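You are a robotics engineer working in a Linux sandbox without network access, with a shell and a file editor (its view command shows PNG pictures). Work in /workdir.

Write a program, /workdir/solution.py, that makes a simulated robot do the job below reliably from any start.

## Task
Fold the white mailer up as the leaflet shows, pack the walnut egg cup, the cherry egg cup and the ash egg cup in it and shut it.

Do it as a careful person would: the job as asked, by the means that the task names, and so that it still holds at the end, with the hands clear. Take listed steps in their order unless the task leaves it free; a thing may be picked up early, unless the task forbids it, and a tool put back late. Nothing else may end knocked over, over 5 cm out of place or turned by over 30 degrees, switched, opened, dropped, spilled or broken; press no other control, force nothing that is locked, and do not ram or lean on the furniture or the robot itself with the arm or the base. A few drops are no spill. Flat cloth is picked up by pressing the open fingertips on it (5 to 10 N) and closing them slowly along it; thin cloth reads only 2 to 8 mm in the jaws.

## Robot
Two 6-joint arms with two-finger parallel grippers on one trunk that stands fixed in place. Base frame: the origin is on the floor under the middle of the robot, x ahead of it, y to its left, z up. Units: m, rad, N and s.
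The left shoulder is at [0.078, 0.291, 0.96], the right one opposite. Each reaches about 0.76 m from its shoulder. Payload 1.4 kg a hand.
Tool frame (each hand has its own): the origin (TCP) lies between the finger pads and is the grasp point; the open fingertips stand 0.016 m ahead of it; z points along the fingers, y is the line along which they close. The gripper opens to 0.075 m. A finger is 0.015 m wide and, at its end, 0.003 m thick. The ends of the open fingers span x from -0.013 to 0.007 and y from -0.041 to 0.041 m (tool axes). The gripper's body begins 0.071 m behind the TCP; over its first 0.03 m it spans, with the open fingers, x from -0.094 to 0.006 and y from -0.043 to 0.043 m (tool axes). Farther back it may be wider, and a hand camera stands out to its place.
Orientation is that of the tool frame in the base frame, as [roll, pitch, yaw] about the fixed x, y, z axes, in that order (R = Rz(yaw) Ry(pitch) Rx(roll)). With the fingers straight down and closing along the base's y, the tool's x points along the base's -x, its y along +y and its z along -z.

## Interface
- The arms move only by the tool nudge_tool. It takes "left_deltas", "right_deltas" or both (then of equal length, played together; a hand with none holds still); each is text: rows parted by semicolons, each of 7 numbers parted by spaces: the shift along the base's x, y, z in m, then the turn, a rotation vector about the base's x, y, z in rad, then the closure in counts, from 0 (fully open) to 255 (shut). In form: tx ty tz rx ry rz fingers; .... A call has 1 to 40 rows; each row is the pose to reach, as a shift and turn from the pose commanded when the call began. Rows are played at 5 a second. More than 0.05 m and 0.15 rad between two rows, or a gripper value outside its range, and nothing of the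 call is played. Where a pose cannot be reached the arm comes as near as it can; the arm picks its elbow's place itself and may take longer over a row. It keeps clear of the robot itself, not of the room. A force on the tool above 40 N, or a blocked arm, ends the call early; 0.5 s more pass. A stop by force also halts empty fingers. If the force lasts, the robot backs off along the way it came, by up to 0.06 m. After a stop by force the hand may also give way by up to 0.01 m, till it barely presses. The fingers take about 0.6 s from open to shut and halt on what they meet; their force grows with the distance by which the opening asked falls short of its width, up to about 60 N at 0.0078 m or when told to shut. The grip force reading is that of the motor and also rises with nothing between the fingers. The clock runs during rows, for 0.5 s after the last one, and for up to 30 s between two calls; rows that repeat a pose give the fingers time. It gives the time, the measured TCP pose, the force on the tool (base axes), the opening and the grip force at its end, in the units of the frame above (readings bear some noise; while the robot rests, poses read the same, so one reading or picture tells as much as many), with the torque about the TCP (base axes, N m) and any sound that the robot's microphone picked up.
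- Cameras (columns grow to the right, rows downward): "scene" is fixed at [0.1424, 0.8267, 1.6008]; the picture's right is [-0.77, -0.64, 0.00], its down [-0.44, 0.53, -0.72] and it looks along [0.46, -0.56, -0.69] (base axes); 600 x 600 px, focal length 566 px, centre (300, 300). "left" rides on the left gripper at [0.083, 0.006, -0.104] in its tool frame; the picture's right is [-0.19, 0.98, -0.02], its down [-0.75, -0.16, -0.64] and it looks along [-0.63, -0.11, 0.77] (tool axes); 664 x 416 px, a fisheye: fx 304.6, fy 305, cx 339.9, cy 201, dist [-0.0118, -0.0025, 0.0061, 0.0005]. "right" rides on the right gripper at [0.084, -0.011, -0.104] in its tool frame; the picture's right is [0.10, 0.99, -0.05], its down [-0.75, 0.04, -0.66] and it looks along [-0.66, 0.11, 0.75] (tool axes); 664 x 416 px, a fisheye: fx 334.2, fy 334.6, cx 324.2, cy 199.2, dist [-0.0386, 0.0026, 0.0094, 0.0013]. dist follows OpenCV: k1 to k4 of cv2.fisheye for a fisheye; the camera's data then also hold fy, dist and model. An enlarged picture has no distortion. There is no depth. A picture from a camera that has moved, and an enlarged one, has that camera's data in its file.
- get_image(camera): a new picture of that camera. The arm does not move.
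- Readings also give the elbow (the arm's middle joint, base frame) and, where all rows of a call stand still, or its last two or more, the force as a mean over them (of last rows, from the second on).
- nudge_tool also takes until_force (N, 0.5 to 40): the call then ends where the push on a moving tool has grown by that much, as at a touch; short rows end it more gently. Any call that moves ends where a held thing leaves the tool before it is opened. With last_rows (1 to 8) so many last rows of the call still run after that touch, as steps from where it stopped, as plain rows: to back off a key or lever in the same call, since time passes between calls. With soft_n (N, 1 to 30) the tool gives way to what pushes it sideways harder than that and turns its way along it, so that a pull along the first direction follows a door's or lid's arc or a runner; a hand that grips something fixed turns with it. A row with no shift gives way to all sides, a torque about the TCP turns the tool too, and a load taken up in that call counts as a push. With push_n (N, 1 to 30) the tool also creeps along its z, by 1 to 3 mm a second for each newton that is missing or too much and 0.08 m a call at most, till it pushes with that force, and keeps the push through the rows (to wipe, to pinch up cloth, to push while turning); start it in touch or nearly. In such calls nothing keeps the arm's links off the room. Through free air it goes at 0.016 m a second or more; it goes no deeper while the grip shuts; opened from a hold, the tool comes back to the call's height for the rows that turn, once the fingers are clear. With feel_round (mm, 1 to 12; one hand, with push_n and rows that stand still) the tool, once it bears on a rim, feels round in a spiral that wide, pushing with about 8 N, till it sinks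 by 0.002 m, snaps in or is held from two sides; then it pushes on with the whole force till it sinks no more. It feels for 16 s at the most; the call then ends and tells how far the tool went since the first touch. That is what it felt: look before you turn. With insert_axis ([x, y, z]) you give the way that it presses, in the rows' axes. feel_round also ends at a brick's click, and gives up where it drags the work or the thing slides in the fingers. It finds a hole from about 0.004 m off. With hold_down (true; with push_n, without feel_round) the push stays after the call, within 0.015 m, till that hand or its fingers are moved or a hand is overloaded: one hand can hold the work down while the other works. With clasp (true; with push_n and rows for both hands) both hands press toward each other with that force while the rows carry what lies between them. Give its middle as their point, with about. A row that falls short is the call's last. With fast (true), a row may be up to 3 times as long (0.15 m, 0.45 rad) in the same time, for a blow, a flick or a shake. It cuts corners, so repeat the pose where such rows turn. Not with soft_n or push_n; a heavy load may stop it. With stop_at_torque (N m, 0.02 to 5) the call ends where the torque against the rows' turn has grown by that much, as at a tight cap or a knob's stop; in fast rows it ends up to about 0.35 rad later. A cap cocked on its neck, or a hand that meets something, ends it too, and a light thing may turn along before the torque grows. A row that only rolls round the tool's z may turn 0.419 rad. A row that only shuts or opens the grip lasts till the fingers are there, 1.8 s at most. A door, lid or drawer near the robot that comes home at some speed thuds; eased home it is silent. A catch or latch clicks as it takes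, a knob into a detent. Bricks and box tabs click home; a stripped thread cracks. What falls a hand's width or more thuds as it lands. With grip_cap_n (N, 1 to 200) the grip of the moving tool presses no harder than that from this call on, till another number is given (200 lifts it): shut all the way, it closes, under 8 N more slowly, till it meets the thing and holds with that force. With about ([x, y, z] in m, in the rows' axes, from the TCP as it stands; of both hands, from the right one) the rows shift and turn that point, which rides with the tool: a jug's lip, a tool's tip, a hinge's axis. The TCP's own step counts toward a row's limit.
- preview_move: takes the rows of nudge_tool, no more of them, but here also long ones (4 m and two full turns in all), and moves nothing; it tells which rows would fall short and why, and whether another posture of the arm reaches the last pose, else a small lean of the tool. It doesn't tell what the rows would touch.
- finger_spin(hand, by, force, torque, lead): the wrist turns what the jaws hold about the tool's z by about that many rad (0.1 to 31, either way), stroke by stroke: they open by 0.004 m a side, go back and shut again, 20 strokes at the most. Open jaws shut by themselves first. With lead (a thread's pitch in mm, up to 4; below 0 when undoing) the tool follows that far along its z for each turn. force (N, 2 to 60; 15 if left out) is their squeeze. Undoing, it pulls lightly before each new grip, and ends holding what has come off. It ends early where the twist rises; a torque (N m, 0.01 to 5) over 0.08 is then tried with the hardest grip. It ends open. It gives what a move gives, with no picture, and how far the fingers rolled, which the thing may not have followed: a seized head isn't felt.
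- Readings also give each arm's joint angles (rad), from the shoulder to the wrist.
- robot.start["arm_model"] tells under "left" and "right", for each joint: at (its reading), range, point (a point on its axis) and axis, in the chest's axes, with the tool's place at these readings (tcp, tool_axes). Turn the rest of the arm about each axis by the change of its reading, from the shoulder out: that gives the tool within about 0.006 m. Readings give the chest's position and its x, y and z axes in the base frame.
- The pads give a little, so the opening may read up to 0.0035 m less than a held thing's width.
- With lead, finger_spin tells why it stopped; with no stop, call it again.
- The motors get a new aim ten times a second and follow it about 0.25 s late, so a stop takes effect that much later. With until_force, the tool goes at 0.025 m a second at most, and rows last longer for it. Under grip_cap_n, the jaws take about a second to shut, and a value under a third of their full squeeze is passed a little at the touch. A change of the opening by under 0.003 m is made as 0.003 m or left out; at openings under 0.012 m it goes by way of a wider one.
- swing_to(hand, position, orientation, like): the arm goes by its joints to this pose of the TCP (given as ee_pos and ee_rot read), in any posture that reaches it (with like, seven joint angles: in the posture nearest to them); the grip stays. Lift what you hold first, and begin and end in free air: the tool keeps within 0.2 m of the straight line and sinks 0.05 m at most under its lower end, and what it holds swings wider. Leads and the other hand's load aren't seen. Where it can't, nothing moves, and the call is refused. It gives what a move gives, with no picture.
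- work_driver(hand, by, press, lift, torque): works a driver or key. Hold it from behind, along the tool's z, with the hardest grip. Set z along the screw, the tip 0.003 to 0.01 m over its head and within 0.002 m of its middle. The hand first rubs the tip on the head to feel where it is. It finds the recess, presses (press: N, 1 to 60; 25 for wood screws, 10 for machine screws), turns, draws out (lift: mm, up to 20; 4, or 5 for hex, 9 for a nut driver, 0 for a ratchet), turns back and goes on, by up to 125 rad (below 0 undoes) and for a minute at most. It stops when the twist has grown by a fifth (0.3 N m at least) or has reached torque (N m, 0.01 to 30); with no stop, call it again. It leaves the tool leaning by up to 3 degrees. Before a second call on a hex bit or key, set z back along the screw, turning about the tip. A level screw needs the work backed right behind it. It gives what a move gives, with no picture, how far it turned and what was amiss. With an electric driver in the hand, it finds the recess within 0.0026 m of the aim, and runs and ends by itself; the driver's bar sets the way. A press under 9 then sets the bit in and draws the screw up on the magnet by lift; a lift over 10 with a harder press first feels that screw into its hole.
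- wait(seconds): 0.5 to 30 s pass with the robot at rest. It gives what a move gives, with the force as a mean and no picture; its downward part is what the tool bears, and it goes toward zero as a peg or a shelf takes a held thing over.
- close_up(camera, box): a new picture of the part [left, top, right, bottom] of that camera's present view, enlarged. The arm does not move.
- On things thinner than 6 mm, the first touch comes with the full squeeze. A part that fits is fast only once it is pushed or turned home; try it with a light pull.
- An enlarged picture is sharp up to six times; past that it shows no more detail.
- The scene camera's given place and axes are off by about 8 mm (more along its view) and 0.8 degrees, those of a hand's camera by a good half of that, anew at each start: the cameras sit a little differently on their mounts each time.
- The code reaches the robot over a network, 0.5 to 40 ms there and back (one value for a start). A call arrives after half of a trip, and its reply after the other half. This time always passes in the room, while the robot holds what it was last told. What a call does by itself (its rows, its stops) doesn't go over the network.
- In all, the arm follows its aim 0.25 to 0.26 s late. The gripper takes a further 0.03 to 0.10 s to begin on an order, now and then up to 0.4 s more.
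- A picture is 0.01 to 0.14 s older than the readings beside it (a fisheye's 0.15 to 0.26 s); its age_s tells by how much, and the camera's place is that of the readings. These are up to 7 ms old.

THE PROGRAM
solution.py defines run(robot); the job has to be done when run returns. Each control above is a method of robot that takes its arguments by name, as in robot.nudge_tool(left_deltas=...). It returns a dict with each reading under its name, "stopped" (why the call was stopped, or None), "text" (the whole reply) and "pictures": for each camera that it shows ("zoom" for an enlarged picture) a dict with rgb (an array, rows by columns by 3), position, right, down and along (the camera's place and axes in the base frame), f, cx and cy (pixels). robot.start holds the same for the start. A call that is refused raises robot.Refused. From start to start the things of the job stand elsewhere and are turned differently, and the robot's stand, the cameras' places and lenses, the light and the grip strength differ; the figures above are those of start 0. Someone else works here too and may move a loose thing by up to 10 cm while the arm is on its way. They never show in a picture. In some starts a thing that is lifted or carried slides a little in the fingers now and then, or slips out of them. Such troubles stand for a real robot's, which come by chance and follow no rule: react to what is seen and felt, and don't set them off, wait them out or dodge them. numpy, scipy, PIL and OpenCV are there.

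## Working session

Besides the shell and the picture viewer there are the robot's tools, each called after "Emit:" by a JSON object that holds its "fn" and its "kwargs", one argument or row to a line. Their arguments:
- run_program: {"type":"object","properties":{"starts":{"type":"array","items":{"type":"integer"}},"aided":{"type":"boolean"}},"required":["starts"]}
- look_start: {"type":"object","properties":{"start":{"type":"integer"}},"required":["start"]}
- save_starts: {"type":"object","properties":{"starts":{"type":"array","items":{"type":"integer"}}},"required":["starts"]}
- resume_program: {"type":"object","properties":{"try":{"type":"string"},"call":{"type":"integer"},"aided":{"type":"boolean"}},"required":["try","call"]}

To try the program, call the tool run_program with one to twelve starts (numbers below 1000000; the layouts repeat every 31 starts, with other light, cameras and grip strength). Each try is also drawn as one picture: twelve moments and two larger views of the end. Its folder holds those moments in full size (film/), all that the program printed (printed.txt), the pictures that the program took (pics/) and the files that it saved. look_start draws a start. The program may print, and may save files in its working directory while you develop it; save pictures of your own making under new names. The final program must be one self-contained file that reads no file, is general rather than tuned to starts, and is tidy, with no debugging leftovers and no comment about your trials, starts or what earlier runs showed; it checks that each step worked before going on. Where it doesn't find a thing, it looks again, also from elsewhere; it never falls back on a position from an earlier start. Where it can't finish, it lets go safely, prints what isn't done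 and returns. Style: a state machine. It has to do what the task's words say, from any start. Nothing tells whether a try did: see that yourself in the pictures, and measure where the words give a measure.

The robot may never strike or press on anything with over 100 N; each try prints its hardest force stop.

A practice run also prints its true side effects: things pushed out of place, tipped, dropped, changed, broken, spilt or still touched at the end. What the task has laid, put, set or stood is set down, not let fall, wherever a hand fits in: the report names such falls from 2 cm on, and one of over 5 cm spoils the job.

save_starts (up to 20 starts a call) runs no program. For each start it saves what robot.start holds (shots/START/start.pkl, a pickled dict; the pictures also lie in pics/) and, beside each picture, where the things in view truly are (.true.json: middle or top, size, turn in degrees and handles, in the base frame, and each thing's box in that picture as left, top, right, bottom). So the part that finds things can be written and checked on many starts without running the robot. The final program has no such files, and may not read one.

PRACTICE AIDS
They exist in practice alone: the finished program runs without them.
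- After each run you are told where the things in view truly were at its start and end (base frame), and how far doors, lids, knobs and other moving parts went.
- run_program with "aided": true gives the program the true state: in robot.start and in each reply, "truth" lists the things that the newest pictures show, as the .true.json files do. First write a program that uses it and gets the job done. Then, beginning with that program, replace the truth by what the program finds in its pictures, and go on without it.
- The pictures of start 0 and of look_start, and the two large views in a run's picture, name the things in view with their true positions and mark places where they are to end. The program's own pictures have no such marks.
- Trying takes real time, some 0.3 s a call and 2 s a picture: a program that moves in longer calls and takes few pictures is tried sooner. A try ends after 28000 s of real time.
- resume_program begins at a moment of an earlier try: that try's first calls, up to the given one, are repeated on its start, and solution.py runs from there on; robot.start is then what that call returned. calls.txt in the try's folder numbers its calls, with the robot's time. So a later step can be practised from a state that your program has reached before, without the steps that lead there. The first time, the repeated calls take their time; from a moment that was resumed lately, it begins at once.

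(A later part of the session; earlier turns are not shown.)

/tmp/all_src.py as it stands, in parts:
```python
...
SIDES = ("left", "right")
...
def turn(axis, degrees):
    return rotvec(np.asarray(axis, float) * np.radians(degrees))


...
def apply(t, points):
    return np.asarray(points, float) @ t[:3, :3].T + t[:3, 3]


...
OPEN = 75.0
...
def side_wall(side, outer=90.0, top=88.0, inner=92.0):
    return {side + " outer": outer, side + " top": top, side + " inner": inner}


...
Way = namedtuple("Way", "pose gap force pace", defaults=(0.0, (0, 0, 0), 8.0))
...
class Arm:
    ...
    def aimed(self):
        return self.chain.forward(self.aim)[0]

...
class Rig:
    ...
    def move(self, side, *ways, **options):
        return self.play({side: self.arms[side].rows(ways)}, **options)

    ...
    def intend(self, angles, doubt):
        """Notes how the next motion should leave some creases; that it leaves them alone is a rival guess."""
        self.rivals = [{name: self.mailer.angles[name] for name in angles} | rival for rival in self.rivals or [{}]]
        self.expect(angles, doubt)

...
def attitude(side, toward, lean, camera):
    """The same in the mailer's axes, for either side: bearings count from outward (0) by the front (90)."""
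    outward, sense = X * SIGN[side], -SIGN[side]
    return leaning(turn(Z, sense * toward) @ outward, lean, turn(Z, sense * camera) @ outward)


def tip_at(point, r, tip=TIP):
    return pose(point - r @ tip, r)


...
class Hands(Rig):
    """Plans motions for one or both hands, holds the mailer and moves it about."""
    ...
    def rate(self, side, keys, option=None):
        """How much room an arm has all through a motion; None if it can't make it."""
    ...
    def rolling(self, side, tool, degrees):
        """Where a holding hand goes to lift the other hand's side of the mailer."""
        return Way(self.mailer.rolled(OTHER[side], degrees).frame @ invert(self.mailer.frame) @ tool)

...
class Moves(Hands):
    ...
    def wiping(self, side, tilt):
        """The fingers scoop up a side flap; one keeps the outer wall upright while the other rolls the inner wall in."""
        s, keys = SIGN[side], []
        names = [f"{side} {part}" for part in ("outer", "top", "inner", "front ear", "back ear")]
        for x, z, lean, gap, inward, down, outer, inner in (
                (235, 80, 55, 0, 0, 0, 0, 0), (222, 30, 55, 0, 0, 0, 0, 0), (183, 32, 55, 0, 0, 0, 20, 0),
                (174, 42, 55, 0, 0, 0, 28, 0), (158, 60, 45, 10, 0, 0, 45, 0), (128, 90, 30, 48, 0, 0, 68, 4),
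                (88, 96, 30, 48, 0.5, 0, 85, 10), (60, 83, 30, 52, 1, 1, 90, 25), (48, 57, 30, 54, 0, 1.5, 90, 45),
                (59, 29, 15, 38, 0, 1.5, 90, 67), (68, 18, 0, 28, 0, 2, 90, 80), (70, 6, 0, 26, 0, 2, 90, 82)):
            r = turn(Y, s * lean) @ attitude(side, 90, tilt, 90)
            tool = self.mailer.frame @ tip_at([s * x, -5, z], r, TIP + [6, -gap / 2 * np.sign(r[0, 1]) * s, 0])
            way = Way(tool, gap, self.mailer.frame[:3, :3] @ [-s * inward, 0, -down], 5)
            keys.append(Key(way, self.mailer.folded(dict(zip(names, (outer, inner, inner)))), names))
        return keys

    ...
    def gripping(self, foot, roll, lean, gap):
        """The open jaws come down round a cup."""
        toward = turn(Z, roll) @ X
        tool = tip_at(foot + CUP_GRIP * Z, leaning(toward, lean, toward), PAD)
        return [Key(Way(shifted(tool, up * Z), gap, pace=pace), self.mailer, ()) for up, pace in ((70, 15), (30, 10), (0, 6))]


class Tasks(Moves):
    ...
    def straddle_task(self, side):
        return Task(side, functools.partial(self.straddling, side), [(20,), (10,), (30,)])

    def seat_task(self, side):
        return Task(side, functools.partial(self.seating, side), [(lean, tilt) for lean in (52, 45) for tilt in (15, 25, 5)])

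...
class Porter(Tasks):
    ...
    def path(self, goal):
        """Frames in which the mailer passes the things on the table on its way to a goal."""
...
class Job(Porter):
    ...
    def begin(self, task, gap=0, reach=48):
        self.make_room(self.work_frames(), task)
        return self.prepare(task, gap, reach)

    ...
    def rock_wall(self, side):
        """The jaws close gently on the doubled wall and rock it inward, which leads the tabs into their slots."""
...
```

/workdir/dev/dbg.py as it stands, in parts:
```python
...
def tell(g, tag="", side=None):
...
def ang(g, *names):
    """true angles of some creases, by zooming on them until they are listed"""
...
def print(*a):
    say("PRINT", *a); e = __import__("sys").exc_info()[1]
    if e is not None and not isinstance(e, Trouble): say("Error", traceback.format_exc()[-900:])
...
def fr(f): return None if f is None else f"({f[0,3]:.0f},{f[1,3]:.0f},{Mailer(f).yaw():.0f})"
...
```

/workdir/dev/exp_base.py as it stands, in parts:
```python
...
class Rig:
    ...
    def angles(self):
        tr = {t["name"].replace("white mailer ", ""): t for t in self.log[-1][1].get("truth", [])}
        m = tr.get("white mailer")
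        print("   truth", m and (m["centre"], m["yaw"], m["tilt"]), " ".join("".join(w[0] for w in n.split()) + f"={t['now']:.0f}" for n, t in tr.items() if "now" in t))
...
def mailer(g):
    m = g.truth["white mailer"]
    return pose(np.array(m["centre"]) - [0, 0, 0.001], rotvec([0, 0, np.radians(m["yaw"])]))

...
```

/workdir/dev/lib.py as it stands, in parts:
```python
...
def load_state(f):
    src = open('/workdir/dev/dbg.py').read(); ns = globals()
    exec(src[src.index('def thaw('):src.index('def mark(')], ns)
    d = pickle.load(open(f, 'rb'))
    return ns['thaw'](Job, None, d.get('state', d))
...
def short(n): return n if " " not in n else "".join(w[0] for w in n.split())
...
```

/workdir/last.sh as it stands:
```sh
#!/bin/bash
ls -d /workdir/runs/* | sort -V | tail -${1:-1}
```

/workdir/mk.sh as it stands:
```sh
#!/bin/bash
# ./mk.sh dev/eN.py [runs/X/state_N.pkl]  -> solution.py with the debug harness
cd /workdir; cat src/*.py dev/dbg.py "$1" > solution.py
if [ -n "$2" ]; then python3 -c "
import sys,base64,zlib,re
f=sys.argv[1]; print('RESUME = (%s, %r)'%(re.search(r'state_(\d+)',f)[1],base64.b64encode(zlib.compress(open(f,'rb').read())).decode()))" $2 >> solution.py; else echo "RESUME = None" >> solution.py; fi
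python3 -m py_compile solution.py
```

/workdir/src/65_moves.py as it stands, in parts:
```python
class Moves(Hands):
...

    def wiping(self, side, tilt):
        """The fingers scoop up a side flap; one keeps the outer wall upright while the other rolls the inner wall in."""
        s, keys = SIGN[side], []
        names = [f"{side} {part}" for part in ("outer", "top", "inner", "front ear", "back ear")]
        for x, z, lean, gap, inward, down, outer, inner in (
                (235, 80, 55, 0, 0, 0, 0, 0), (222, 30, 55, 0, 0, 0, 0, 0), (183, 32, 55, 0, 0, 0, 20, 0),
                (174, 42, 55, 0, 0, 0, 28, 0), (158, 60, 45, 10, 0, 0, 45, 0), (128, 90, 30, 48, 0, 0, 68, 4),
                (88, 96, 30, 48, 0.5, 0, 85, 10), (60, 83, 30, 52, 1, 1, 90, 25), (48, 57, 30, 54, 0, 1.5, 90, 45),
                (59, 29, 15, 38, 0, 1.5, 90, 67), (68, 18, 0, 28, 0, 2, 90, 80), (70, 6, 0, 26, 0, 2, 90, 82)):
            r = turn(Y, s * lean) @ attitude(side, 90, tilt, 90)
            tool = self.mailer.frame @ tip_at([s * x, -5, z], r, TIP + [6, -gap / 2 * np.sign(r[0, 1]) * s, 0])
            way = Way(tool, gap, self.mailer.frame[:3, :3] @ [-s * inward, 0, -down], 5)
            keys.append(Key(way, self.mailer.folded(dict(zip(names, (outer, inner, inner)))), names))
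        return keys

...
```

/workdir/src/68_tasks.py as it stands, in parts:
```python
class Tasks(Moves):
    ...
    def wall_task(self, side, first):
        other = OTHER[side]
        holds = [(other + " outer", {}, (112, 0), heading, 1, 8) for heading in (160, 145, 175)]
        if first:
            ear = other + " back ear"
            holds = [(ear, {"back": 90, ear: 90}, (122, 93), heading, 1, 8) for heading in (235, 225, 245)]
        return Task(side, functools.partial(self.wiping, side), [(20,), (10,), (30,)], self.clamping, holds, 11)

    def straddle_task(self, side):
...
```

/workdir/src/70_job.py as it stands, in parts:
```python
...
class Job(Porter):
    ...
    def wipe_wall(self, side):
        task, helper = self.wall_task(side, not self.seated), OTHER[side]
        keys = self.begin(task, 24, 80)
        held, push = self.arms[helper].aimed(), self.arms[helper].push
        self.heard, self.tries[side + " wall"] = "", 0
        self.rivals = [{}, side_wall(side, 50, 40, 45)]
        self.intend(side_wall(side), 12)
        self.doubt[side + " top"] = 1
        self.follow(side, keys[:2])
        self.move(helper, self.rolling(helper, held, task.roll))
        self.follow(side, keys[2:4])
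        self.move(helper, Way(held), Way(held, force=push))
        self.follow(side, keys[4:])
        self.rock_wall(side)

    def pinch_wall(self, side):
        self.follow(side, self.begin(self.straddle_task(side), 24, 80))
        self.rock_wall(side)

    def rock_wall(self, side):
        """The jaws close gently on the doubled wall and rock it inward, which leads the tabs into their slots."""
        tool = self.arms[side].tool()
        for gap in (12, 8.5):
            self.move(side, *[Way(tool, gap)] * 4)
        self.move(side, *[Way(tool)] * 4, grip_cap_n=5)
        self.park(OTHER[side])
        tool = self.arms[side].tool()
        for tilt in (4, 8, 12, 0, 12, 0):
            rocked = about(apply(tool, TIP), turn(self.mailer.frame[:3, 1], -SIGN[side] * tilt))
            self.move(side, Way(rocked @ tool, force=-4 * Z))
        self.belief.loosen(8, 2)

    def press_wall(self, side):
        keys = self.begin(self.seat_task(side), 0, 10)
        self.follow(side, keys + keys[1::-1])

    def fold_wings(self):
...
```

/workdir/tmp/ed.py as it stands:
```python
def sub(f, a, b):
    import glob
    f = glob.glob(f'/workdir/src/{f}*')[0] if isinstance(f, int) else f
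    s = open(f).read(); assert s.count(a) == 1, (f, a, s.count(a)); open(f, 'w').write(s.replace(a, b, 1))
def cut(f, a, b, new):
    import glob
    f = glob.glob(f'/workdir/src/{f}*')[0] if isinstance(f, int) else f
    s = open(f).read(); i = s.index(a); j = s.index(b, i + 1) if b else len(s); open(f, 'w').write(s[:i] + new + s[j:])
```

View /workdir/tmp/m.png

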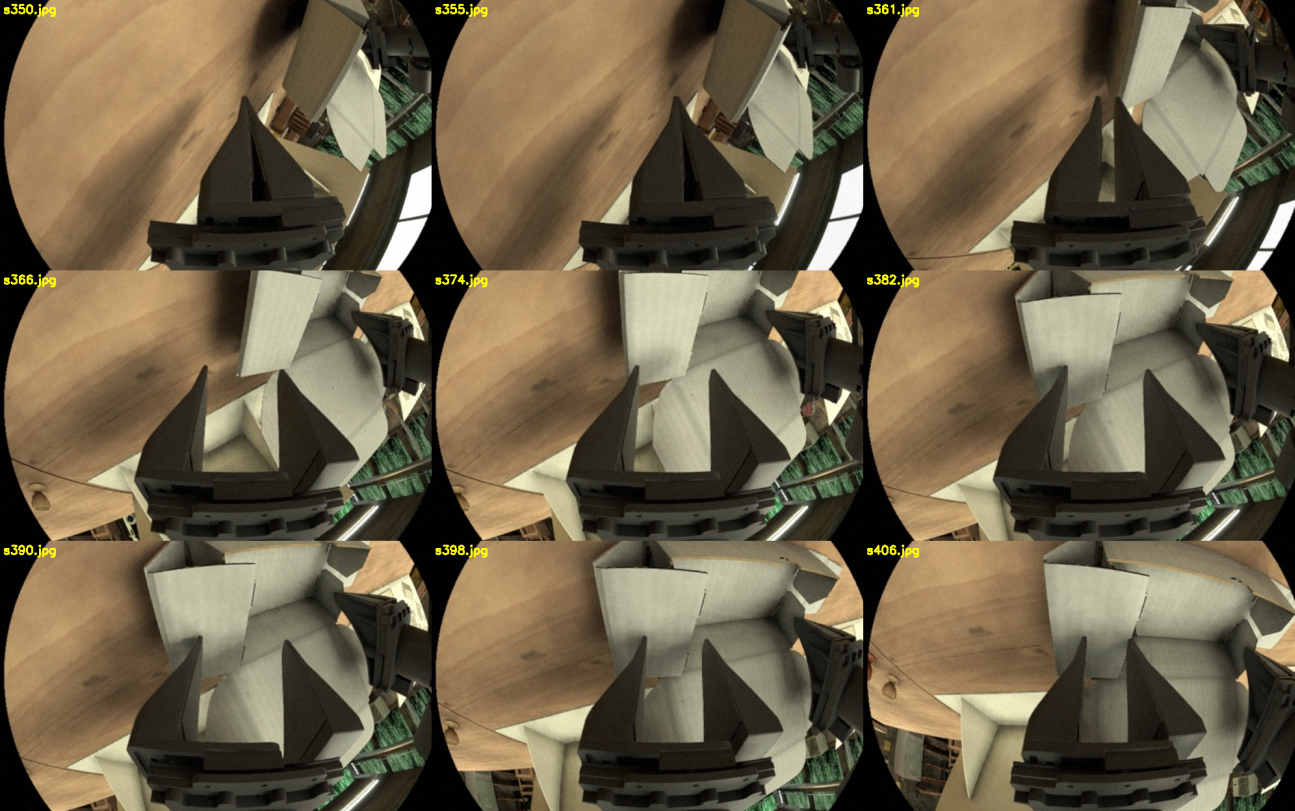

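```bash
cd /workdir && cat > tmp/e2.py <<'E'
import sys; sys.path.insert(0,'/workdir/tmp')
from ed import *
cut(65,'''        for x, z, lean, gap, inward, down, outer, inner in (''','''            r = turn(Y, s * lean) @ attitude(side, 90, tilt, 90)
            tool = self.mailer.frame @ tip_at([s * x, -5''','''        flat = [(235, 80, 55, 0, 0, 0, 0, 0), (222, 30, 55, 0, 0, 0, 0, 0), (183, 32, 55, 0, 0, 0, 20, 0),
                (174, 42, 55, 0, 0, 0, 28, 0), (158, 60, 45, 10, 0, 0, 45, 0), (128, 90, 30, 48, 0, 0, 68, 4),
                (88, 96, 30, 48, 0.5, 0, 85, 10), (60, 83, 30, 52, 1, 1, 90, 25)]
        sprung = [(125, 125, 50, 75, 0, 0, 45, 45), (95, 88, 50, 75, 0, 0, 45, 45), (68, 84, 48, 75, 0.5, 0, 50, 50),
                  (48, 80, 38, 70, 1, 0, 70, 55)]
        down_in = [(48, 57, 30, 54, 0, 1.5, 90, 45), (59, 29, 15, 38, 0, 1.5, 90, 67), (68, 18, 0, 28, 0, 2, 90, 80),
                   (70, 6, 0, 26, 0, 2, 90, 82)]
        for x, z, lean, gap, inward, down, outer, inner in (sprung if self.sprung(side) else flat) + down_in:
''')
sub(65,'''    def wiping(self, side, tilt):''','''    def sprung(self, side):
        """Whether a side flap has been rolled in before."""
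        return self.mailer.angles[side + " top"] + self.mailer.angles[side + " inner"] > 50

    def wiping(self, side, tilt):''')
sub(68,'''[(20,), (10,), (30,)], self.clamping, holds, 11)''','''[(20,), (10,), (30,)], self.clamping, holds,
                    0 if self.sprung(side) else 11)''')
cut(70,'''        held, push = self.arms[helper].aimed(), self.arms[helper].push
''','''    def rock_wall''','''        self.heard, self.tries[side + " wall"] = "", 0
        self.intend_wall(side)
        if task.roll:
            held, push = self.arms[helper].aimed(), self.arms[helper].push
            self.follow(side, keys[:2])
            self.move(helper, self.rolling(helper, held, task.roll))
            self.follow(side, keys[2:4])
            self.move(helper, Way(held), Way(held, force=push))
        self.follow(side, keys[4 if task.roll else 0:])
        self.rock_wall(side)

    def intend_wall(self, side):
        """The next motion should leave a side wall doubled, but it may spring open."""
        self.rivals = [{}, side_wall(side, 51, 45, 55)]
        self.intend(side_wall(side), 12)
        self.doubt[side + " top"] = 1

    def pinch_wall(self, side):
        keys = self.begin(self.straddle_task(side), 24, 80)
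        self.intend_wall(side)
        self.follow(side, keys)
        self.rock_wall(side)

''')
sub(70,'''        keys = self.begin(self.seat_task(side), 0, 10)
''','''        keys = self.begin(self.seat_task(side), 0, 10)
        self.intend_wall(side)
''')
E
python3 tmp/e2.py
cat > dev/t.py <<'E'
STOP = "fold_wings"
_f = Hands.follow
N3 = ("right outer", "right top", "right inner")
def follow(g, side, keys, **o):
    if side == "right" and len(keys) == 8:
        for k in keys:
            _f(g, side, [k]); tell(g, ang(g, *N3), side)
    else: _f(g, side, keys, **o)
Hands.follow = follow
E
./mk.sh dev/t.py runs/073_start68/state_327.pkl
```

```text
(no output)
```

Emit:
{"fn": "resume_program", "kwargs": {
  "try": "073_start68",
  "call": 327,
  "aided": true
}}

```text
start 68: the program ran to its end; ended at 1384 s after 143 calls; force stops 0; side effects: none; picture: runs/075_start68/film.png
truly, at the start (base frame, m): white mailer middle [0.419, 0.201, 0.733], turned -73.0 degrees; walnut egg cup middle [0.352, -0.091, 0.754], turned -35.0 degrees; white mailer inside top [0.423, 0.202, 0.734], turned -73.0 degrees; cherry egg cup middle [0.502, -0.1, 0.754], turned -165.0 degrees; ash egg cup middle [0.396, -0.042, 0.754], turned -10.0 degrees; white mailer front wall middle [0.338, 0.176, 0.733], turned to 0.0 degrees (shut 90.0, open 0.0); white mailer left front ear middle [0.305, 0.286, 0.733], turned to -0.0 degrees (shut 90.0, open 0.0); white mailer right front ear middle [0.372, 0.067, 0.733], turned to -0.0 degrees (shut 90.0, open 0.0); white mailer left outer wall middle [0.384, 0.314, 0.733], turned to 0.0 degrees (shut 90.0, open 0.0); white mailer right outer wall middle [0.453, 0.088, 0.733], turned to 0.0 degrees (shut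 90.0, open 0.0); white mailer back wall middle [0.501, 0.226, 0.733], turned to -0.0 degrees (shut 90.0, open 0.0); white mailer left wall top middle [0.376, 0.342, 0.733], turned to 0.0 degrees (shut 90.0, open 0.0); white mailer right wall top middle [0.462, 0.06, 0.733], turned to 0.0 degrees (shut 90.0, open 0.0); white mailer left inner wall middle [0.367, 0.37, 0.733], turned to 0.0 degrees (shut 90.0, open 0.0); white mailer left back ear middle [0.466, 0.335, 0.733], turned to 0.0 degrees (shut 90.0, open 0.0); white mailer right inner wall middle [0.47, 0.033, 0.733], turned to 0.0 degrees (shut 90.0, open 0.0)
truly, at the end (base frame, m): white mailer middle [0.372, 0.16, 0.733], turned -105.0 degrees; walnut egg cup middle [0.391, -0.395, 0.754], turned -49.0 degrees; white mailer inside top [0.376, 0.159, 0.734], turned -105.0 degrees; cherry egg cup middle [0.476, -0.396, 0.754], turned -165.0 degrees; ash egg cup middle [0.563, -0.396, 0.754], turned -9.0 degrees; white mailer left inner wall middle [0.419, 0.33, 0.734], turned to 0.8 degrees (shut 90.0, open 0.0); white mailer left front ear middle [0.36, 0.255, 0.762], turned to 90.6 degrees (shut 90.0, open 0.0); white mailer left wall top middle [0.412, 0.302, 0.733], turned to 0.9 degrees (shut 90.0, open 0.0); white mailer left outer wall middle [0.404, 0.273, 0.733], turned to 0.6 degrees (shut 90.0, open 0.0); white mailer left back ear middle [0.436, 0.235, 0.764], turned to 88.2 degrees (shut 90.0, open 0.0)
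truly, parts that move: white mailer front wall turns from 90 (shut) to 0 (open) degrees: 0 at the start, 0 to 91.8 on the way, 80 at the end; white mailer left front ear turns from 90 (shut) to 0 (open) degrees: -0 at the start, -0 to 91 on the way, 90.6 at the end; white mailer right front ear turns from 90 (shut) to 0 (open) degrees: -0 at the start, -0 to 159.1 on the way, 94.9 at the end; white mailer left outer wall turns from 90 (shut) to 0 (open) degrees: 0 at the start, 0 to 3.9 on the way, 0.6 at the end; white mailer right outer wall turns from 90 (shut) to 0 (open) degrees: 0 at the start, 0 to 85.8 on the way, 50.8 at the end; white mailer back wall turns from 90 (shut) to 0 (open) degrees: -0 at the start, -0 to 91.9 on the way, 73.1 at the end; white mailer left wall top turns from 90 (shut) to 0 (open) degrees: 0 at the start, 0 to 1.1 on the way, 0.9 at the end; white mailer right wall top turns from 90 (shut) to 0 (open) degrees: 0 at the start, -12.3 to 51.4 on the way, 17 at the end
```

```bash
cd /workdir && cut -c1-200 $(./last.sh)/out.txt; cat src/69_porter.py;  python3 log.py 073_start74 "MARK fold_wings" 3000
```

```text
-- fold_walls 327
[330] look l 0.91x346 0.1s box=[437 114 733],-95,0 est=[441.  112.8 733.2],-95.7  front=88/89 rbe=94/93 ro=?/51 ri=63/72
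[335] look r 0.92x278 0.1s box=[438 114 733],-95,0 est=[441.2 113.4 733.1],-96.0  back=90/90 lbe=90/90~3 rt=50/42 ri=63/71
[336] ro=52 rt=50 ri=63 r tip=[150.9  -0.3  95.4] aim=[150.7   0.6  97.6] F=[-0. -0.  0.] o=75 box=[438 114 733],-95,0 
[337] ro=52 rt=50 ri=63 r tip=[119.6   1.   60.5] aim=[120.7   0.6  60.6] F=[ 1. -1.  1.] o=75 box=[438 114 733],-95,0 
[338] ro=52 rt=50 ri=63 r tip=[92.6  0.3 59.2] aim=[94.6  0.6 57.5] F=[ 1. -1. -0.] o=75 box=[438 114 733],-95,0 
[339] ro=71 rt=50 ri=63 r tip=[77.  -1.3 57.2] aim=[76.8  0.6 60.1] F=[ 1. -1. -0.] o=70 box=[438 115 733],-96,0  ro=71
[340] ro=62 rt=51 ri=63 r tip=[79.4 -3.9 36. ] aim=[72.4  0.6 45.3] F=[ 1. -0. -0.] o=54 box=[437 115 733],-96,0  ro=62
[341] ro=68 rt=-12 ri=126 r tip=[70.2 -1.2 41.2] aim=[77.9  0.6 26.1] F=[ 7. -3.  6.] o=48 box=[440 123 737],-96,3  lbe=93 lo=3 rfe=108 rbe=115 ro=68 rt=-12 ri=126
[342] ro=75 rt=-4 ri=117 r tip=[64.1 -1.1 41.2] aim=[82.   0.6 20.1] F=[ 7. -2.  6.] o=49 box=[440 125 738],-96,4  front=92 back=92 rfe=139 rbe=140 ro=75 rt=-4 ri=117
[343] ro=76 rt=-4 ri=116 r tip=[63.  -0.7 35.6] aim=[83.   0.6  8.1] F=[ 7. -2. 11.] o=49 box=[441 126 736],-96,2 
[357] look r 0.85x608 2.2s box=[413 119 733],-96,0 est=[417.1 115.8 733.1],-96.3  front=87/89 back=77/77 lbe=88/89 lo=1/-0 rfe=89/89 rbe=89/89 ro=52/49 rt=8/41 ri=73/65
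-- fold_walls 357
[359] look l 0.92x336 0.1s box=[413 119 733],-96,0 est=[417.6 117.5 733.2],-96.1  ri=73/65~2
[364] look r 0.81x262 1.6s box=[414 119 733],-96,0 est=[419.2 116.8 733.1],-96.4  back=90/91 lbe=91/89~2 rt=8/40~2 ri=73/44~2
[365] ro=51 rt=8 ri=73 r tip=[149.2   0.   98.4] aim=[150.7   0.6  97.6] F=[ 0. -1. -1.] o=75 box=[414 119 733],-96,0 
[366] ro=51 rt=8 ri=73 r tip=[119.2   1.6  61.2] aim=[120.7   0.6  60.6] F=[-0.  0.  0.] o=75 box=[414 119 733],-96,0 
[367] ro=51 rt=8 ri=73 r tip=[92.7  2.3 60.1] aim=[94.6  0.6 57.5] F=[ 0. -1. -0.] o=75 box=[414 119 733],-96,0 
[368] ro=73 rt=8 ri=73 r tip=[75.3 -0.  60.1] aim=[76.8  0.6 60.1] F=[ 0.  1. -2.] o=70 box=[414 119 733],-96,0  ro=73
[369] ro=60 rt=19 ri=82 r tip=[78.6 -2.3 38.8] aim=[72.4  0.6 45.3] F=[ 1. -1. -0.] o=54 box=[413 124 733],-97,0  lbe=93 ro=60 rt=19 ri=82
[370] ro=59 rt=7 ri=109 r tip=[83.5 -2.4 29.4] aim=[77.9  0.6 26.1] F=[ 4. -3.  7.] o=51 box=[413 124 733],-97,0  rfe=107 rbe=104 rt=7 ri=109
[371] ro=70 rt=6 ri=109 r tip=[76.2 -1.7 32.8] aim=[82.   0.6 20.1] F=[ 7. -3.  5.] o=51 box=[414 124 735],-97,1  rfe=158 rbe=94 ro=70
[372] ro=71 rt=6 ri=108 r tip=[73.  -0.8 29.6] aim=[83.   0.6  8.1] F=[ 5. -2.  7.] o=51 box=[415 126 733],-97,0  front=92
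[386] look r FAILED 9.4s box=[397 132 733],-95,0 est=[419.2 116.8 733.1],-96.4  front=87/89~4 back=76/91~4 lbe=88/89~3 rfe=88/88~2 rbe=84/89~2 ro=51/90~12 rt=7/88 ri=73/92~12
[387] look s 0.87x627 1.6s box=[397 132 733],-95,0 est=[400.9 131.3 733.2],-95.2  back=76/77 lid=-22/-24 rbe=84/89~3 ro=51/48 rt=7/37~2 ri=73/43~3
[389] look r 0.89x560 0.2s box=[397 132 733],-95,0 est=[399.2 132.1 733.1],-95.1  front=87/87 rbe=84/90~3 rt=7/34~3 ri=73/45~3
-- fold_walls 389
[392] look l 0.91x358 0.1s box=[397 132 733],-95,0 est=[400.8 130.1 733.1],-95.2  front=87/89 lid=-22/-22 rfe=?/86 rbe=?/85 rt=7/35~2 ri=73/47~2
[397] look r 0.80x275 0.5s box=[398 129 733],-95,0 est=[401.4 128.4 733.1],-95.3  back=90/91 lbe=91/89~2 rt=7/35 ri=73/48
[398] ro=50 rt=7 ri=73 r tip=[150.1  -0.5  97.8] aim=[150.7   0.6  97.6] F=[-1.  0. -2.] o=75 box=[398 129 733],-95,0 
[399] ro=50 rt=7 ri=73 r tip=[120.6  -0.7  60.2] aim=[120.7   0.6  60.6] F=[ 1. -0.  1.] o=75 box=[398 129 733],-95,0  rbe=88
[400] ro=52 rt=8 ri=73 r tip=[92.8  1.  60.4] aim=[94.6  0.6 57.5] F=[ 1. -1. -0.] o=75 box=[398 129 733],-95,0 
[401] ro=75 rt=8 ri=73 r tip=[74.8 -0.3 60.9] aim=[76.8  0.6 60.1] F=[ 1. -1.  1.] o=70 box=[397 130 733],-95,1  ro=75
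[402] ro=59 rt=20 ri=80 r tip=[78.7 -4.  36.6] aim=[72.4  0.6 45.3] F=[ 1. -2.  1.] o=54 box=[396 134 733],-96,0  ro=59 rt=20 ri=80
[403] ro=55 rt=12 ri=106 r tip=[86.4 -3.9 25.4] aim=[77.9  0.6 26.1] F=[ 5. -4.  5.] o=51 box=[396 134 733],-96,0  rfe=99 rbe=95 ro=55 rt=12 ri=106
[404] ro=70 rt=9 ri=106 r tip=[80.1 -3.4 25.8] aim=[82.   0.6 20.1] F=[ 5. -3.  8.] o=51 box=[397 134 733],-96,0  front=92 rfe=159 ro=70 rt=9
[405] ro=70 rt=9 ri=106 r tip=[79.9 -3.2 25.4] aim=[83.   0.6  8.1] F=[ 1. -2.  8.] o=51 box=[397 134 733],-96,0 
   !! 416 stopped in row 3 (right hand): the held thing left the tool; the commanded pose is now the measured one
[420] look r FAILED 8.7s box=[394 142 733],-106,0 est=[401.4 128.4 733.1],-95.3  front=75/89~4 back=70/91~4 lbe=88/89~3 rfe=78/86~2 rbe=87/85~2 ro=50/90~12 rt=6/88 ri=58/92~12
[421] look s FAILED 5.7s box=[394 142 733],-106,0 est=[401.4 128.4 733.1],-95.3  front=75/89~5 back=70/91~5 rfe=78/86~3 ro=50/90~12 rt=6/88~2 ri=58/92~12
[423] look r 0.75x601 9.6s box=[394 142 733],-106,0 est=[392.8 140.5 733.1],-106.2  front=75/82 back=70/71 lfe=91/85 lw=?/-1~3 rfe=78/85 rbe=87/89 ro=50/48 rt=6/41~4 ri=58/26~3 rw=-8/-9~3
[425] look r 0.88x437 3.8s box=[394 142 733],-106,0 est=[396.8 141.  733. ],-106.4  front=75/76 lfe=91/90 rfe=78/85~8 rt=6/39~6 ri=58/29~5 rw=-8/-6
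-- fold_walls 425
[430] look l 0.90x374 0.4s box=[394 142 733],-106,0 est=[397.  141.2 733. ],-106.2  lw=1/3~2 rfe=78/80~5 rbe=87/90~3 ri=58/28~4
[436] look l 0.89x510 0.4s box=[393 141 733],-105,0 est=[396.3 140.4 733. ],-105.5  front=88/88 lfe=91/92 lw=1/0 rfe=91/85~3 rbe=87/88 ro=?/46
-- fold_walls 436
[439] look l 0.92x308 0.1s box=[393 141 733],-105,0 est=[396.2 139.3 733. ],-105.7  back=69/69 rfe=91/90
[444] look r 0.85x194 0.1s box=[391 140 733],-105,0 est=[395.5 139.7 733. ],-105.8  back=90/91 lbe=90/90~3 ro=48/45 rt=7/38 ri=58/29~2
[445] ro=48 rt=7 ri=58 r tip=[151.   -0.7  97.4] aim=[150.7   0.6  97.6] F=[-0.  1.  0.] o=75 box=[391 140 733],-105,0 
[446] ro=48 rt=7 ri=58 r tip=[120.2   1.   60.6] aim=[120.7   0.6  60.6] F=[ 1. -1.  1.] o=75 box=[391 140 733],-105,0 
[447] ro=52 rt=7 ri=58 r tip=[93.2  0.8 58.7] aim=[94.6  0.6 57.5] F=[1. 0. 1.] o=75 box=[391 140 733],-105,0  ro=52
[448] ro=75 rt=7 ri=58 r tip=[76.  -0.6 60.7] aim=[76.8  0.6 60.1] F=[ 0. -1. -0.] o=70 box=[390 141 734],-106,1  rbe=89 ro=75
[449] ro=57 rt=15 ri=80 r tip=[80.3 -3.8 36.5] aim=[72.4  0.6 45.3] F=[ 1. -1. -0.] o=54 box=[391 147 733],-107,0  lbe=92 ro=57 rt=15 ri=80
[450] ro=50 rt=18 ri=101 r tip=[90.9 -3.6 23.4] aim=[77.9  0.6 26.1] F=[ 4. -2.  4.] o=51 box=[391 147 733],-107,0  rfe=95 rbe=91 ro=50 rt=18 ri=101
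[451] ro=66 rt=11 ri=105 r tip=[83.5 -3.4 25.5] aim=[82.   0.6 20.1] F=[ 1. -1.  3.] o=51 box=[391 147 733],-107,0  rfe=136 rbe=117 ro=66 rt=11 ri=105
[452] ro=66 rt=11 ri=105 r tip=[84.  -4.2 24.1] aim=[83.   0.6  8.1] F=[ 1. -2.  9.] o=51 box=[391 147 733],-106,0  rbe=107
[466] look r FAILED 9.1s box=[372 160 733],-105,0 est=[395.5 139.7 733. ],-105.8  front=80/89~4 back=73/91~4 lbe=88/90~4 rfe=95/90~3 rbe=92/88~2 ro=51/90~12 rt=17/88 ri=73/92~12
[467] look s 0.83x338 3.6s box=[372 160 733],-105,0 est=[375.9 158.5 733. ],-105.8  front=80/80 back=73/75 lfe=91/90 lbe=88/87 li=?/2 rfe=95/91~3 rbe=92/88~3 ro=51/46 rt=17/45~2 ri=73/55~12
[469] look r 0.90x419 0.7s box=[372 160 733],-105,0 est=[377.  158.4 733. ],-105.8  rfe=95/91~4 rbe=92/88~3 ro=51/50 rt=17/29~2 ri=73/60~3
PRINT Not done: fold walls, fold wings, fold tuck, pack, shut, check lid, leave
=== MARK end call 470
# ---------------------------------------------------------------- moving things about

class Porter(Tasks):
    """Brings the mailer to where a task has room, and finds and carries the cups."""
    DRAG_SPOTS = [(0, 20), (0, 85), (0, -72), (0, 170), (0, 248)] + mirrored([(103, 185), (176, 0), (118, 0), (112, 82), (112, -72)])

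    def __init__(self, robot):
        super().__init__(robot)
        self.last_cup = self.taken_from = None

    def leeway(self, mailer, shifts=np.zeros(3)):
        """How far a mailer stays from the things on the table and from tipping over its edge."""
        points = place(mailer.placements(), EDGE_PANEL[::4], EDGE_POINT[::4]) + shifts[..., None, :]
        free = self.bench.clearance(points)
        for foot in self.cups:
            free = np.minimum(free, np.linalg.norm((points - foot)[..., :2], axis=-1) - 30)
        return np.minimum(free.min(-1), self.bench.depth(points.mean(-2)) - 50)

    def best_place(self, frames, tasks):
        """The first of the frames in which all tasks have room, else the roomiest; and its margin."""
        mailer, best = self.mailer, (self.TIGHT, None)
        for frame in frames:
            self.mailer, margin = Mailer(frame, mailer.angles), 99
            if frame is mailer.frame or self.leeway(self.mailer) > 12:
                for task in tasks:
                    margin = min(margin, self.arrange(task).margin) if margin > best[0] else margin
                best = (margin, frame) if margin > best[0] else best
                if best[0] > (1 if frame is mailer.frame else 3):
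                    break
        self.mailer = mailer
        return best

    def path(self, goal):
        """Frames in which the mailer passes the things on the table on its way to a goal."""
        start, frames, aside = self.mailer.frame, [], np.zeros(3)
        middle = apply(invert(start), place(self.mailer.placements(), EDGE_PANEL, EDGE_POINT).mean(0))
        shift, angle = apply(goal, middle) - apply(start, middle), np.degrees(difference(goal, start)[5])
        count = int(np.ceil(max(abs(angle) / 6, np.linalg.norm(shift) / 15, 1)))
        shifts = level(np.mgrid[-160:161:8, -160:161:8].reshape(2, -1).T, 0)
        ends = [self.leeway(Mailer(frame, self.mailer.angles)) for frame in (start, goal)]
        for k in range(1, count):
            frame = shifted(about(apply(start, middle), turn(Z, angle * k / count)) @ start, shift * k / count)
            need = min(20, ends[0] + 5 * k, ends[1] + 5 * (count - k))
            lack = np.maximum(need - self.leeway(Mailer(frame, self.mailer.angles), shifts), 0)
            aside = shifts[np.argmin(8 * lack + np.linalg.norm(shifts - aside * (1 - 1 / (count - k + 1)), axis=1))]
            frames.append(shifted(frame, aside))
        return frames + [goal]

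    def on_table(self, y, depth, yaw=0.0):
        """The frame that lies a depth behind the table's edge."""
        x = (depth - self.bench.depth(y * Y)) / self.bench.inward[0]
        return pose([x, y, self.mailer.frame[2, 3]], turn(Z, yaw))

    def make_room(self, frames, *tasks):
        """Moves the mailer toward one of the frames until the tasks have room."""
        goal = self.best_place([self.mailer.frame, *frames], tasks)[1]
        for _ in range(14):
            if goal is None:
                raise Trouble("there is no place for the next fold")
            if goal is self.mailer.frame:
                return
            if not self.is_at(goal):
                self.inspect(self.drag(self.path(goal)) if self.mailer.angles["front"] < 30 else self.carry(self.path(goal)))
            if self.best_place([self.mailer.frame], tasks)[0] > (self.TIGHT if self.is_at(goal) else 1):
                return
            if self.is_at(goal):
                frames = [frame for frame in frames if frame is not goal]
                goal = self.best_place(frames, tasks)[1]
        raise Trouble("the mailer doesn't get to its place")

    def is_at(self, frame):
        return np.linalg.norm(difference(frame, self.mailer.frame) * [1, 1, 0, 0, 0, 150]) < 7

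    def drag_plans(self, frames, sides):
        """Plans for one hand, or for two that press far apart, to slide the blank through the frames; or None."""
        plans = [[plan for spot in self.DRAG_SPOTS
                  for plan in self.plans(side, functools.partial(self.dragging, side, frames), [(spot, 15), (spot, 30), (spot, 42)])
                  if plan.margin > 2] for side in sides]

        def apart(team):
            return np.linalg.norm(np.subtract(team[0].option[0], team[-1].option[0]))

        for team in sorted(itertools.product(*plans), key=apart, reverse=True):
            if len(team) == 1 or apart(team) > 220 and all(ball_gap(a, b) > 20 for a, b in zip(team[0].swept, team[1].swept)):
                return dict(zip(sides, team))
        return None

    def drag(self, frames):
        """Slides the flat blank through as many of the frames as the hands can; one hand alone can't turn it."""
        start = self.mailer.frame
        unturned = [pose(frame[:3, 3], start[:3, :3]) for frame in frames]
        for sides, count in itertools.product((SIDES, ["left"], ["right"]), (7, 5, 3, 2, 1)):
            way = [start] + (frames if sides is SIDES else unturned)[:count]
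            plans = self.drag_plans(way, sides)
            if plans:
                break
        else:
            raise Trouble("the hands can't slide the blank")
        ways = {}
        for side, plan in plans.items():
            self.let_go(OTHER[side])
            if not ways and ball_gap(self.arms[OTHER[side]].balls(), np.vstack(plan.swept)) < 30:
                self.park(OTHER[side])
            self.let_go(side)
            self.approach(side, plan.q, 0)
            ways[side] = [key.way for key in self.dragging(side, way, *plan.option)]
        self.holding = {side: (None, 0, 60) for side in sides}
        self.play({side: self.arms[side].rows(ways[side][:4]) for side in sides})
        self.play({side: self.arms[side].rows(ways[side][4:], 2) for side in sides})
        self.rests_at(way[-1], 15, 6)
        self.play({side: self.arms[side].rows([Way(self.arms[side].tool())], 4) for side in sides})
        for side in sides:
            self.let_go(side)
        return sides[-1]

    def carry(self, frames):
        """A hand carries the mailer by its front wall through as many of the frames as it can; gives that hand."""
        for share, side in itertools.product((1, 0.6, 0.3), SIDES[::-1]):
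            way = frames[:int(np.ceil(share * len(frames)))]
            task = self.carry_task(side, way)
            if self.arrange(task).margin > 0:
                keys = self.prepare(task, 36)
                self.follow(side, keys[:-1])
                self.rests_at(way[-1], 6, 3)
                return side
        raise Trouble("no hand can carry the mailer")

    def search_cups(self):
        """Looks over the table, first where a cup was last seen, until all three are accounted for."""
        likely = self.mailer.frame[1, 3] - 330 if self.last_cup is None else self.last_cup[1]
        cells = np.array([self.on_table(y, depth)[:3, 3] for y in range(-700, 600, 40) for depth in range(20, 400, 40)])
        unseen = np.exp(-np.abs(cells[:, 1] - likely) / 200 - self.bench.depth(cells) / 400) * (self.bench.clearance(cells) > 10)
        neighbours = np.linalg.norm(cells[:, None] - cells, axis=2) < 130

        def shown(view):
            rims = cells[:, None] + [[x, y, CUP_HEIGHT] for x in (-20, 20) for y in (-20, 20)]
            return view.shows(rims).all(1) & (unit(view.camera[:3, 3] - cells)[:, 2] > 0.7)

        for _ in range(12):
            if len(self.cups + self.packed) == 3:
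                return
            target = cells[np.argmax(neighbours @ unseen)]
            side = "left" if target[1] > 200 else "right"
            try:
                self.vantage(side, target, lambda view, q: unseen @ shown(view), (260, 360))
            except Trouble:
                unseen *= np.linalg.norm(cells - target, axis=1) > 100
                continue
            view = self.view(side)
            unseen *= np.where(shown(view), 0.08, 1)
            for foot in self.cups_near(view, target, 300):
                self.note_cup(foot)
        raise Trouble("not all egg cups were found")

    def note_cup(self, foot):
        if len(self.cups + self.packed) < 3 and ball_gap(CUP_BALLS + [*foot, 0], self.cup_balls()) > -14:
            if self.mailer.holds(foot):
                self.packed.append(apply(invert(self.mailer.frame), foot))
            else:
                self.cups.append(foot)

    def cups_near(self, view, point, reach):
        found = find_cups([view], self.bench, point - reach - 30, point + reach + 30)
        return [foot for clearness, foot in found if clearness > 0.53 and np.linalg.norm((foot - point)[:2]) < reach]

    def cup_plans(self, side, foot, spots):
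        """The roomiest way to take up a cup and set it on one of the spots, the hand leaning the same at both."""
        best, rolls = Team(-99, None, None), sorted(range(0, 360, 15), key=lambda roll: abs(roll - 180))
        for lean in (12, 24, 36, 0):
            for take in self.plans(side, self.gripping, [(foot, roll, lean, OPEN) for roll in rolls]):
                for put in self.plans(side, self.gripping, [(spot, roll, lean, 56) for spot in spots for roll in rolls]):
                    best = max(best, Team(min(take.margin, put.margin), take, put), key=lambda team: team.margin)
            if best.margin > 5:
                break
        return best

    def move_cup(self, index, spots, lift):
        """Carries a cup, lifted by so much, to one of the spots and sees that it stands there."""
        foot = self.last_cup = self.cups.pop(index)
        for side in SIDES[::-1]:
            margin, take, put = self.cup_plans(side, foot, spots)
            if margin > self.TIGHT:
                break
        else:
            raise Trouble("an egg cup is out of reach")
        arm, spot = self.arms[side], put.option[0]
        self.park(OTHER[side])
        self.let_go(side)
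        self.travel(side, take.q, OPEN)
        self.settle(side)
        keys = self.gripping(self.sight_cup(side, foot), *take.option[1:])
        self.holding[side], self.taken_from = (None, OPEN, 60), (take.q, keys[-1].way.pose)
        self.follow(side, keys)
        self.move(side, Way(keys[-1].way.pose))
        self.check_grip(side)
        self.move(side, Way(shifted(keys[-1].way.pose, lift * Z)))
        self.check_grip(side)
        tool = self.gripping(*put.option)[-1].way.pose
        self.travel(side, arm.chain.inverse(shifted(tool, lift * Z), put.q)[0], 0)
        self.settle(side)
        if self.mailer.holds(spot):
            frame = self.mailer.frame
            self.approach(side, arm.aim, 0)
            tool, spot = self.mailer.frame @ invert(frame) @ tool, apply(self.mailer.frame @ invert(frame), spot)
        self.check_grip(side)
        self.set_down(side, tool)
        self.note_cup(self.sight_cup(side, spot))

    def sight_cup(self, side, foot):
        self.last_cup = foot
        for seen in self.cups_near(self.view(side), foot, 20):
            return seen
        raise Trouble("an egg cup isn't where it should be")

    def check_grip(self, side):
        arm = self.arms[side]
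        arm.laden = 28 < arm.opening < 50
        if not arm.laden:
            raise Trouble("no egg cup is in the jaws")

    def set_down(self, side, tool):
        arm = self.arms[side]
        self.move(side, Way(shifted(tool, 15 * Z), pace=10), Way(tool, pace=5), Way(tool, force=-3 * Z))
        tool, gap = arm.tool(), arm.opening + 14
        self.move(side, Way(tool), Way(tool, gap), Way(tool, gap), Way(tool @ pose(-20 * Z), gap), Way(shifted(tool, 70 * Z), gap),
                  Way(shifted(tool, 70 * Z), OPEN))
        arm.laden = False
        del self.holding[side]



# fold_wings t=0 call 257; 263r(0.70); 275l(0.73) lid=-2? lw=62 @456,30,-91; 283r(0.72); 288l(0.73); 294l(0.73) lid=-8? lw=85; 300l(FAILED); 305r @467,31,-92; 312r lid=2? rw=63; 
PRINT fold_wings: the left arm can't reach;  search_cups [[499, -401], [586, -400], [509, 539]] edge 346,-0.1; 338l @481,34,-93; 345l lid=-4? lw=98; 352l(0.68); 362r rw=90; 
# fold_tuck t=0 call 362; 371r lid=-31? tuck=59?; 
# pack t=0 call 371;  best_place 8 (472,40,-62); 376r(0.74); 381r @473,36,-62; 
PRINT pack: an egg cup is out of reach;  search_cups [[499, -401], [588, -400]] edge 346,-0.1; 
PRINT pack: an egg cup is out of reach;  search_cups [[499, -401], [587, -401]] edge 346,-0.1; 
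PRINT pack: an egg cup is out of reach;  search_cups [[587, -401], [498, -402]] edge 346,-0.1; 
PRINT pack: an egg cup is out of reach;  search_cups [[498, -402], [586, -404]] edge 346,-0.1; 
PRINT pack: an egg cup is out of reach;  search_cups [[586, -404], [502, -405]] edge 346,-0.1; 
PRINT pack: an egg cup is out of reach;  search_cups [[502, -405], [586, -402]] edge 346,-0.1; 
PRINT pack: an egg cup is out of reach;  search_cups [[502, -405], [587, -401]] edge 346,-0.1; 
PRINT pack: an egg cup is out of reach;  search_cups [[502, -405], [584, -401]] edge 346,-0.1; 
PRINT pack: an egg cup is out of reach;  search_cups [[502, -405], [586, -401]] edge 346,-0.1; 
PRINT pack: an egg cup is out of reach;  search_cups [[502, -405], [588, -402]] edge 346,-0.1; 
PRINT pack: an egg cup is out of reach;  search_cups [[502, -405], [587, -404]] edge 346,-0.1; 
PRINT pack: an egg cup is out of reach;  search_cups [[502, -405], [587, -402]] edge 346,-0.1; 
PRINT pack: an egg cup is out of reach; 
PRINT Not done: pack, shut, check lid, leave; 
# end call 477;
```

```bash
cd /workdir && cat > tmp/e2.py <<'E'
import sys; sys.path.insert(0,'/workdir/tmp')
from ed import *
cut(65,'''                (88, 96, 30, 48, 0.5, 0, 85, 10), (60''','''            r = turn(Y, s * lean) @ attitude(side, 90, tilt, 90)
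            tool = self.mailer.frame @ tip_at([s * x, -5''','''                (88, 96, 30, 48, 0.5, 0, 85, 10), (60, 83, 30, 52, 1, 1, 90, 25), (48, 57, 30, 54, 0, 1.5, 90, 45),
                (59, 29, 15, 38, 0, 1.5, 90, 67), (68, 18, 0, 28, 0, 2, 90, 80), (70, 6, 0, 26, 0, 2, 90, 82)]
        sprung = [(125, 125, 50, 75, 0, 0, 45, 45), (95, 88, 50, 75, 0, 0, 45, 45), (68, 88, 48, 75, 0.5, 0, 50, 50),
                  (31, 84, 35, 75, 1.5, 0, 88, 55), (46, 52, 15, 48, 1.5, 0, 90, 58), (53, 32, 0, 40, 1.5, 0.3, 90, 67),
                  (65, 18, 0, 28, 1, 1, 90, 80), (70, 6, 0, 26, 0, 2, 90, 82)]
        for x, z, lean, gap, inward, down, outer, inner in sprung if self.sprung(side) else flat:
''')
E
python3 tmp/e2.py;  sed -i 's/STOP = "fold_wings"/STOP = "fold_wings"; Job.STEPS["fold_walls"] = 10/' dev/t.py; ./mk.sh dev/t.py runs/073_start68/state_327.pkl
cat > tmp/b3.py <<'E'
import sys; sys.path.insert(0,'/workdir/dev')
from lib import *
g=load_state(sorted(glob.glob('/workdir/runs/073_start74/state_*.pkl'),key=os.path.getmtime)[-5])
print(g.cups,g.packed,fr(g.mailer.frame),{short(k):round(v) for k,v in g.mailer.angles.items()})
cups=g.cups[:]
for i,foot in enumerate(cups):
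  g.cups=cups[:i]+cups[i+1:]
  for side in SIDES:
    for lean in (12,24,36,0):
        t=[(r,round(p.margin)) for r in range(0,360,15) if (p:=g.rate(side,g.gripping(foot,r,lean,OPEN)))]
        print(i,side,lean,'take',t[:6])
for k,sp in enumerate(g.CUP_SPOTS):
  for side in SIDES:
    for lean in (12,24,36,0):
        t=[(r,round(p.margin)) for r in range(0,360,15) if (p:=g.rate(side,g.gripping(apply(g.mailer.frame,sp),r,lean,56)))]
        if t: print(k,side,lean,'put',t[:8])
E
OMP_NUM_THREADS=1 python3 tmp/b3.py
```

```text
[array([ 501.91, -405.  ,  730.94]), array([ 585.66, -401.25,  731.01])] [array([-2.27, 10.37,  0.  ])] (471,40,-62) {'front': 90, 'back': 90, 'lid': -29, 'tuck': 58, 'lfe': 90, 'lbe': 90, 'lo': 90, 'lt': 88, 'li': 92, 'lw': 96, 'rfe': 90, 'rbe': 90, 'ro': 90, 'rt': 88, 'ri': 92, 'rw': 92}
0 left 12 take []
0 left 24 take []
0 left 36 take []
0 left 0 take []
0 right 12 take [(60, 14), (75, 10), (90, 12), (105, 12), (120, 11), (135, 15)]
0 right 24 take [(60, 10), (75, 8), (90, 11), (105, 13), (120, 15), (135, 21)]
0 right 36 take [(75, 6), (90, 11), (105, 13), (120, 16), (135, 24), (150, 33)]
0 right 0 take [(45, 25), (60, 17), (75, 13), (90, 12), (105, 11), (120, 6)]
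1 left 12 take []
1 left 24 take []
1 left 36 take []
1 left 0 take []
1 right 12 take []
1 right 24 take [(120, 9), (135, 15), (150, 24), (165, 35), (180, 38), (195, 39)]
1 right 36 take [(105, 7), (120, 4), (135, 7), (150, 16), (165, 27), (180, 26)]
1 right 0 take []
0 left 12 put [(105, -1), (120, 0), (135, 0), (210, -1)]
0 left 24 put [(105, 0), (120, 0), (135, 1), (150, 1), (165, 1), (180, 0), (195, 0), (210, -1)]
0 left 36 put [(120, 0), (135, 1), (150, 1), (165, 1), (180, 0), (195, 0), (210, 0), (225, -1)]
0 right 24 put [(180, 0), (195, 0), (210, -1), (225, -1), (240, -1), (255, -1)]
0 right 36 put [(165, 1), (180, 0), (195, 0), (210, 0), (225, -1), (240, -1), (255, -1), (270, -1)]
1 left 12 put [(105, 1), (120, 2), (135, 1), (150, 0)]
1 left 24 put [(90, -3), (135, 2)]
1 left 36 put [(120, -1), (135, -2)]
1 left 0 put [(120, 5), (135, 5), (150, -1)]
2 left 24 put [(105, -2)]
2 left 36 put [(105, -1), (120, -1), (135, -3)]
2 right 24 put [(270, -2), (285, -1)]
2 right 36 put [(135, -3), (285, -2)]
2 right 0 put [(105, -3)]
```

Emit:
{"fn": "resume_program", "kwargs": {
  "try": "073_start68",
  "call": 327,
  "aided": true
}}

```text
start 68: the program ran to its end; ended at 1192 s after 75 calls; force stops 0; side effects: none; picture: runs/076_start68/film.png
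truly, at the start (base frame, m): white mailer middle [0.419, 0.201, 0.733], turned -73.0 degrees; walnut egg cup middle [0.352, -0.091, 0.754], turned -35.0 degrees; white mailer inside top [0.423, 0.202, 0.734], turned -73.0 degrees; cherry egg cup middle [0.502, -0.1, 0.754], turned -165.0 degrees; ash egg cup middle [0.396, -0.042, 0.754], turned -10.0 degrees; white mailer front wall middle [0.338, 0.176, 0.733], turned to 0.0 degrees (shut 90.0, open 0.0); white mailer left front ear middle [0.305, 0.286, 0.733], turned to -0.0 degrees (shut 90.0, open 0.0); white mailer right front ear middle [0.372, 0.067, 0.733], turned to -0.0 degrees (shut 90.0, open 0.0); white mailer left outer wall middle [0.384, 0.314, 0.733], turned to 0.0 degrees (shut 90.0, open 0.0); white mailer right outer wall middle [0.453, 0.088, 0.733], turned to 0.0 degrees (shut 90.0, open 0.0); white mailer back wall middle [0.501, 0.226, 0.733], turned to -0.0 degrees (shut 90.0, open 0.0); white mailer left wall top middle [0.376, 0.342, 0.733], turned to 0.0 degrees (shut 90.0, open 0.0); white mailer right wall top middle [0.462, 0.06, 0.733], turned to 0.0 degrees (shut 90.0, open 0.0); white mailer left inner wall middle [0.367, 0.37, 0.733], turned to 0.0 degrees (shut 90.0, open 0.0); white mailer left back ear middle [0.466, 0.335, 0.733], turned to 0.0 degrees (shut 90.0, open 0.0); white mailer right inner wall middle [0.47, 0.033, 0.733], turned to 0.0 degrees (shut 90.0, open 0.0)
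truly, at the end (base frame, m): white mailer middle [0.438, 0.118, 0.733], turned -96.0 degrees; walnut egg cup middle [0.391, -0.395, 0.754], turned -49.0 degrees; white mailer inside top [0.442, 0.118, 0.734], turned -96.0 degrees; cherry egg cup middle [0.476, -0.396, 0.754], turned -165.0 degrees; ash egg cup middle [0.563, -0.396, 0.754], turned -9.0 degrees
truly, parts that move: white mailer front wall turns from 90 (shut) to 0 (open) degrees: 0 at the start, 0 to 89.4 on the way, 89.4 at the end; white mailer left front ear turns from 90 (shut) to 0 (open) degrees: -0 at the start, -0 to 91 on the way, 89.5 at the end; white mailer right front ear turns from 90 (shut) to 0 (open) degrees: -0 at the start, -0 to 91.3 on the way, 89.5 at the end; white mailer left outer wall turns from 90 (shut) to 0 (open) degrees: 0 at the start, 0 to 90.5 on the way, 89.5 at the end; white mailer right outer wall turns from 90 (shut) to 0 (open) degrees: 0 at the start, 0 to 90.5 on the way, 89.5 at the end; white mailer back wall turns from 90 (shut) to 0 (open) degrees: -0 at the start, -0 to 90.9 on the way, 89.3 at the end; white mailer left wall top turns from 90 (shut) to 0 (open) degrees: 0 at the start, 0 to 103.3 on the way, 86.5 at the end; white mailer right wall top turns from 90 (shut) to 0 (open) degrees: 0 at the start, 0 to 88.6 on the way, 87.4 at the end
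```

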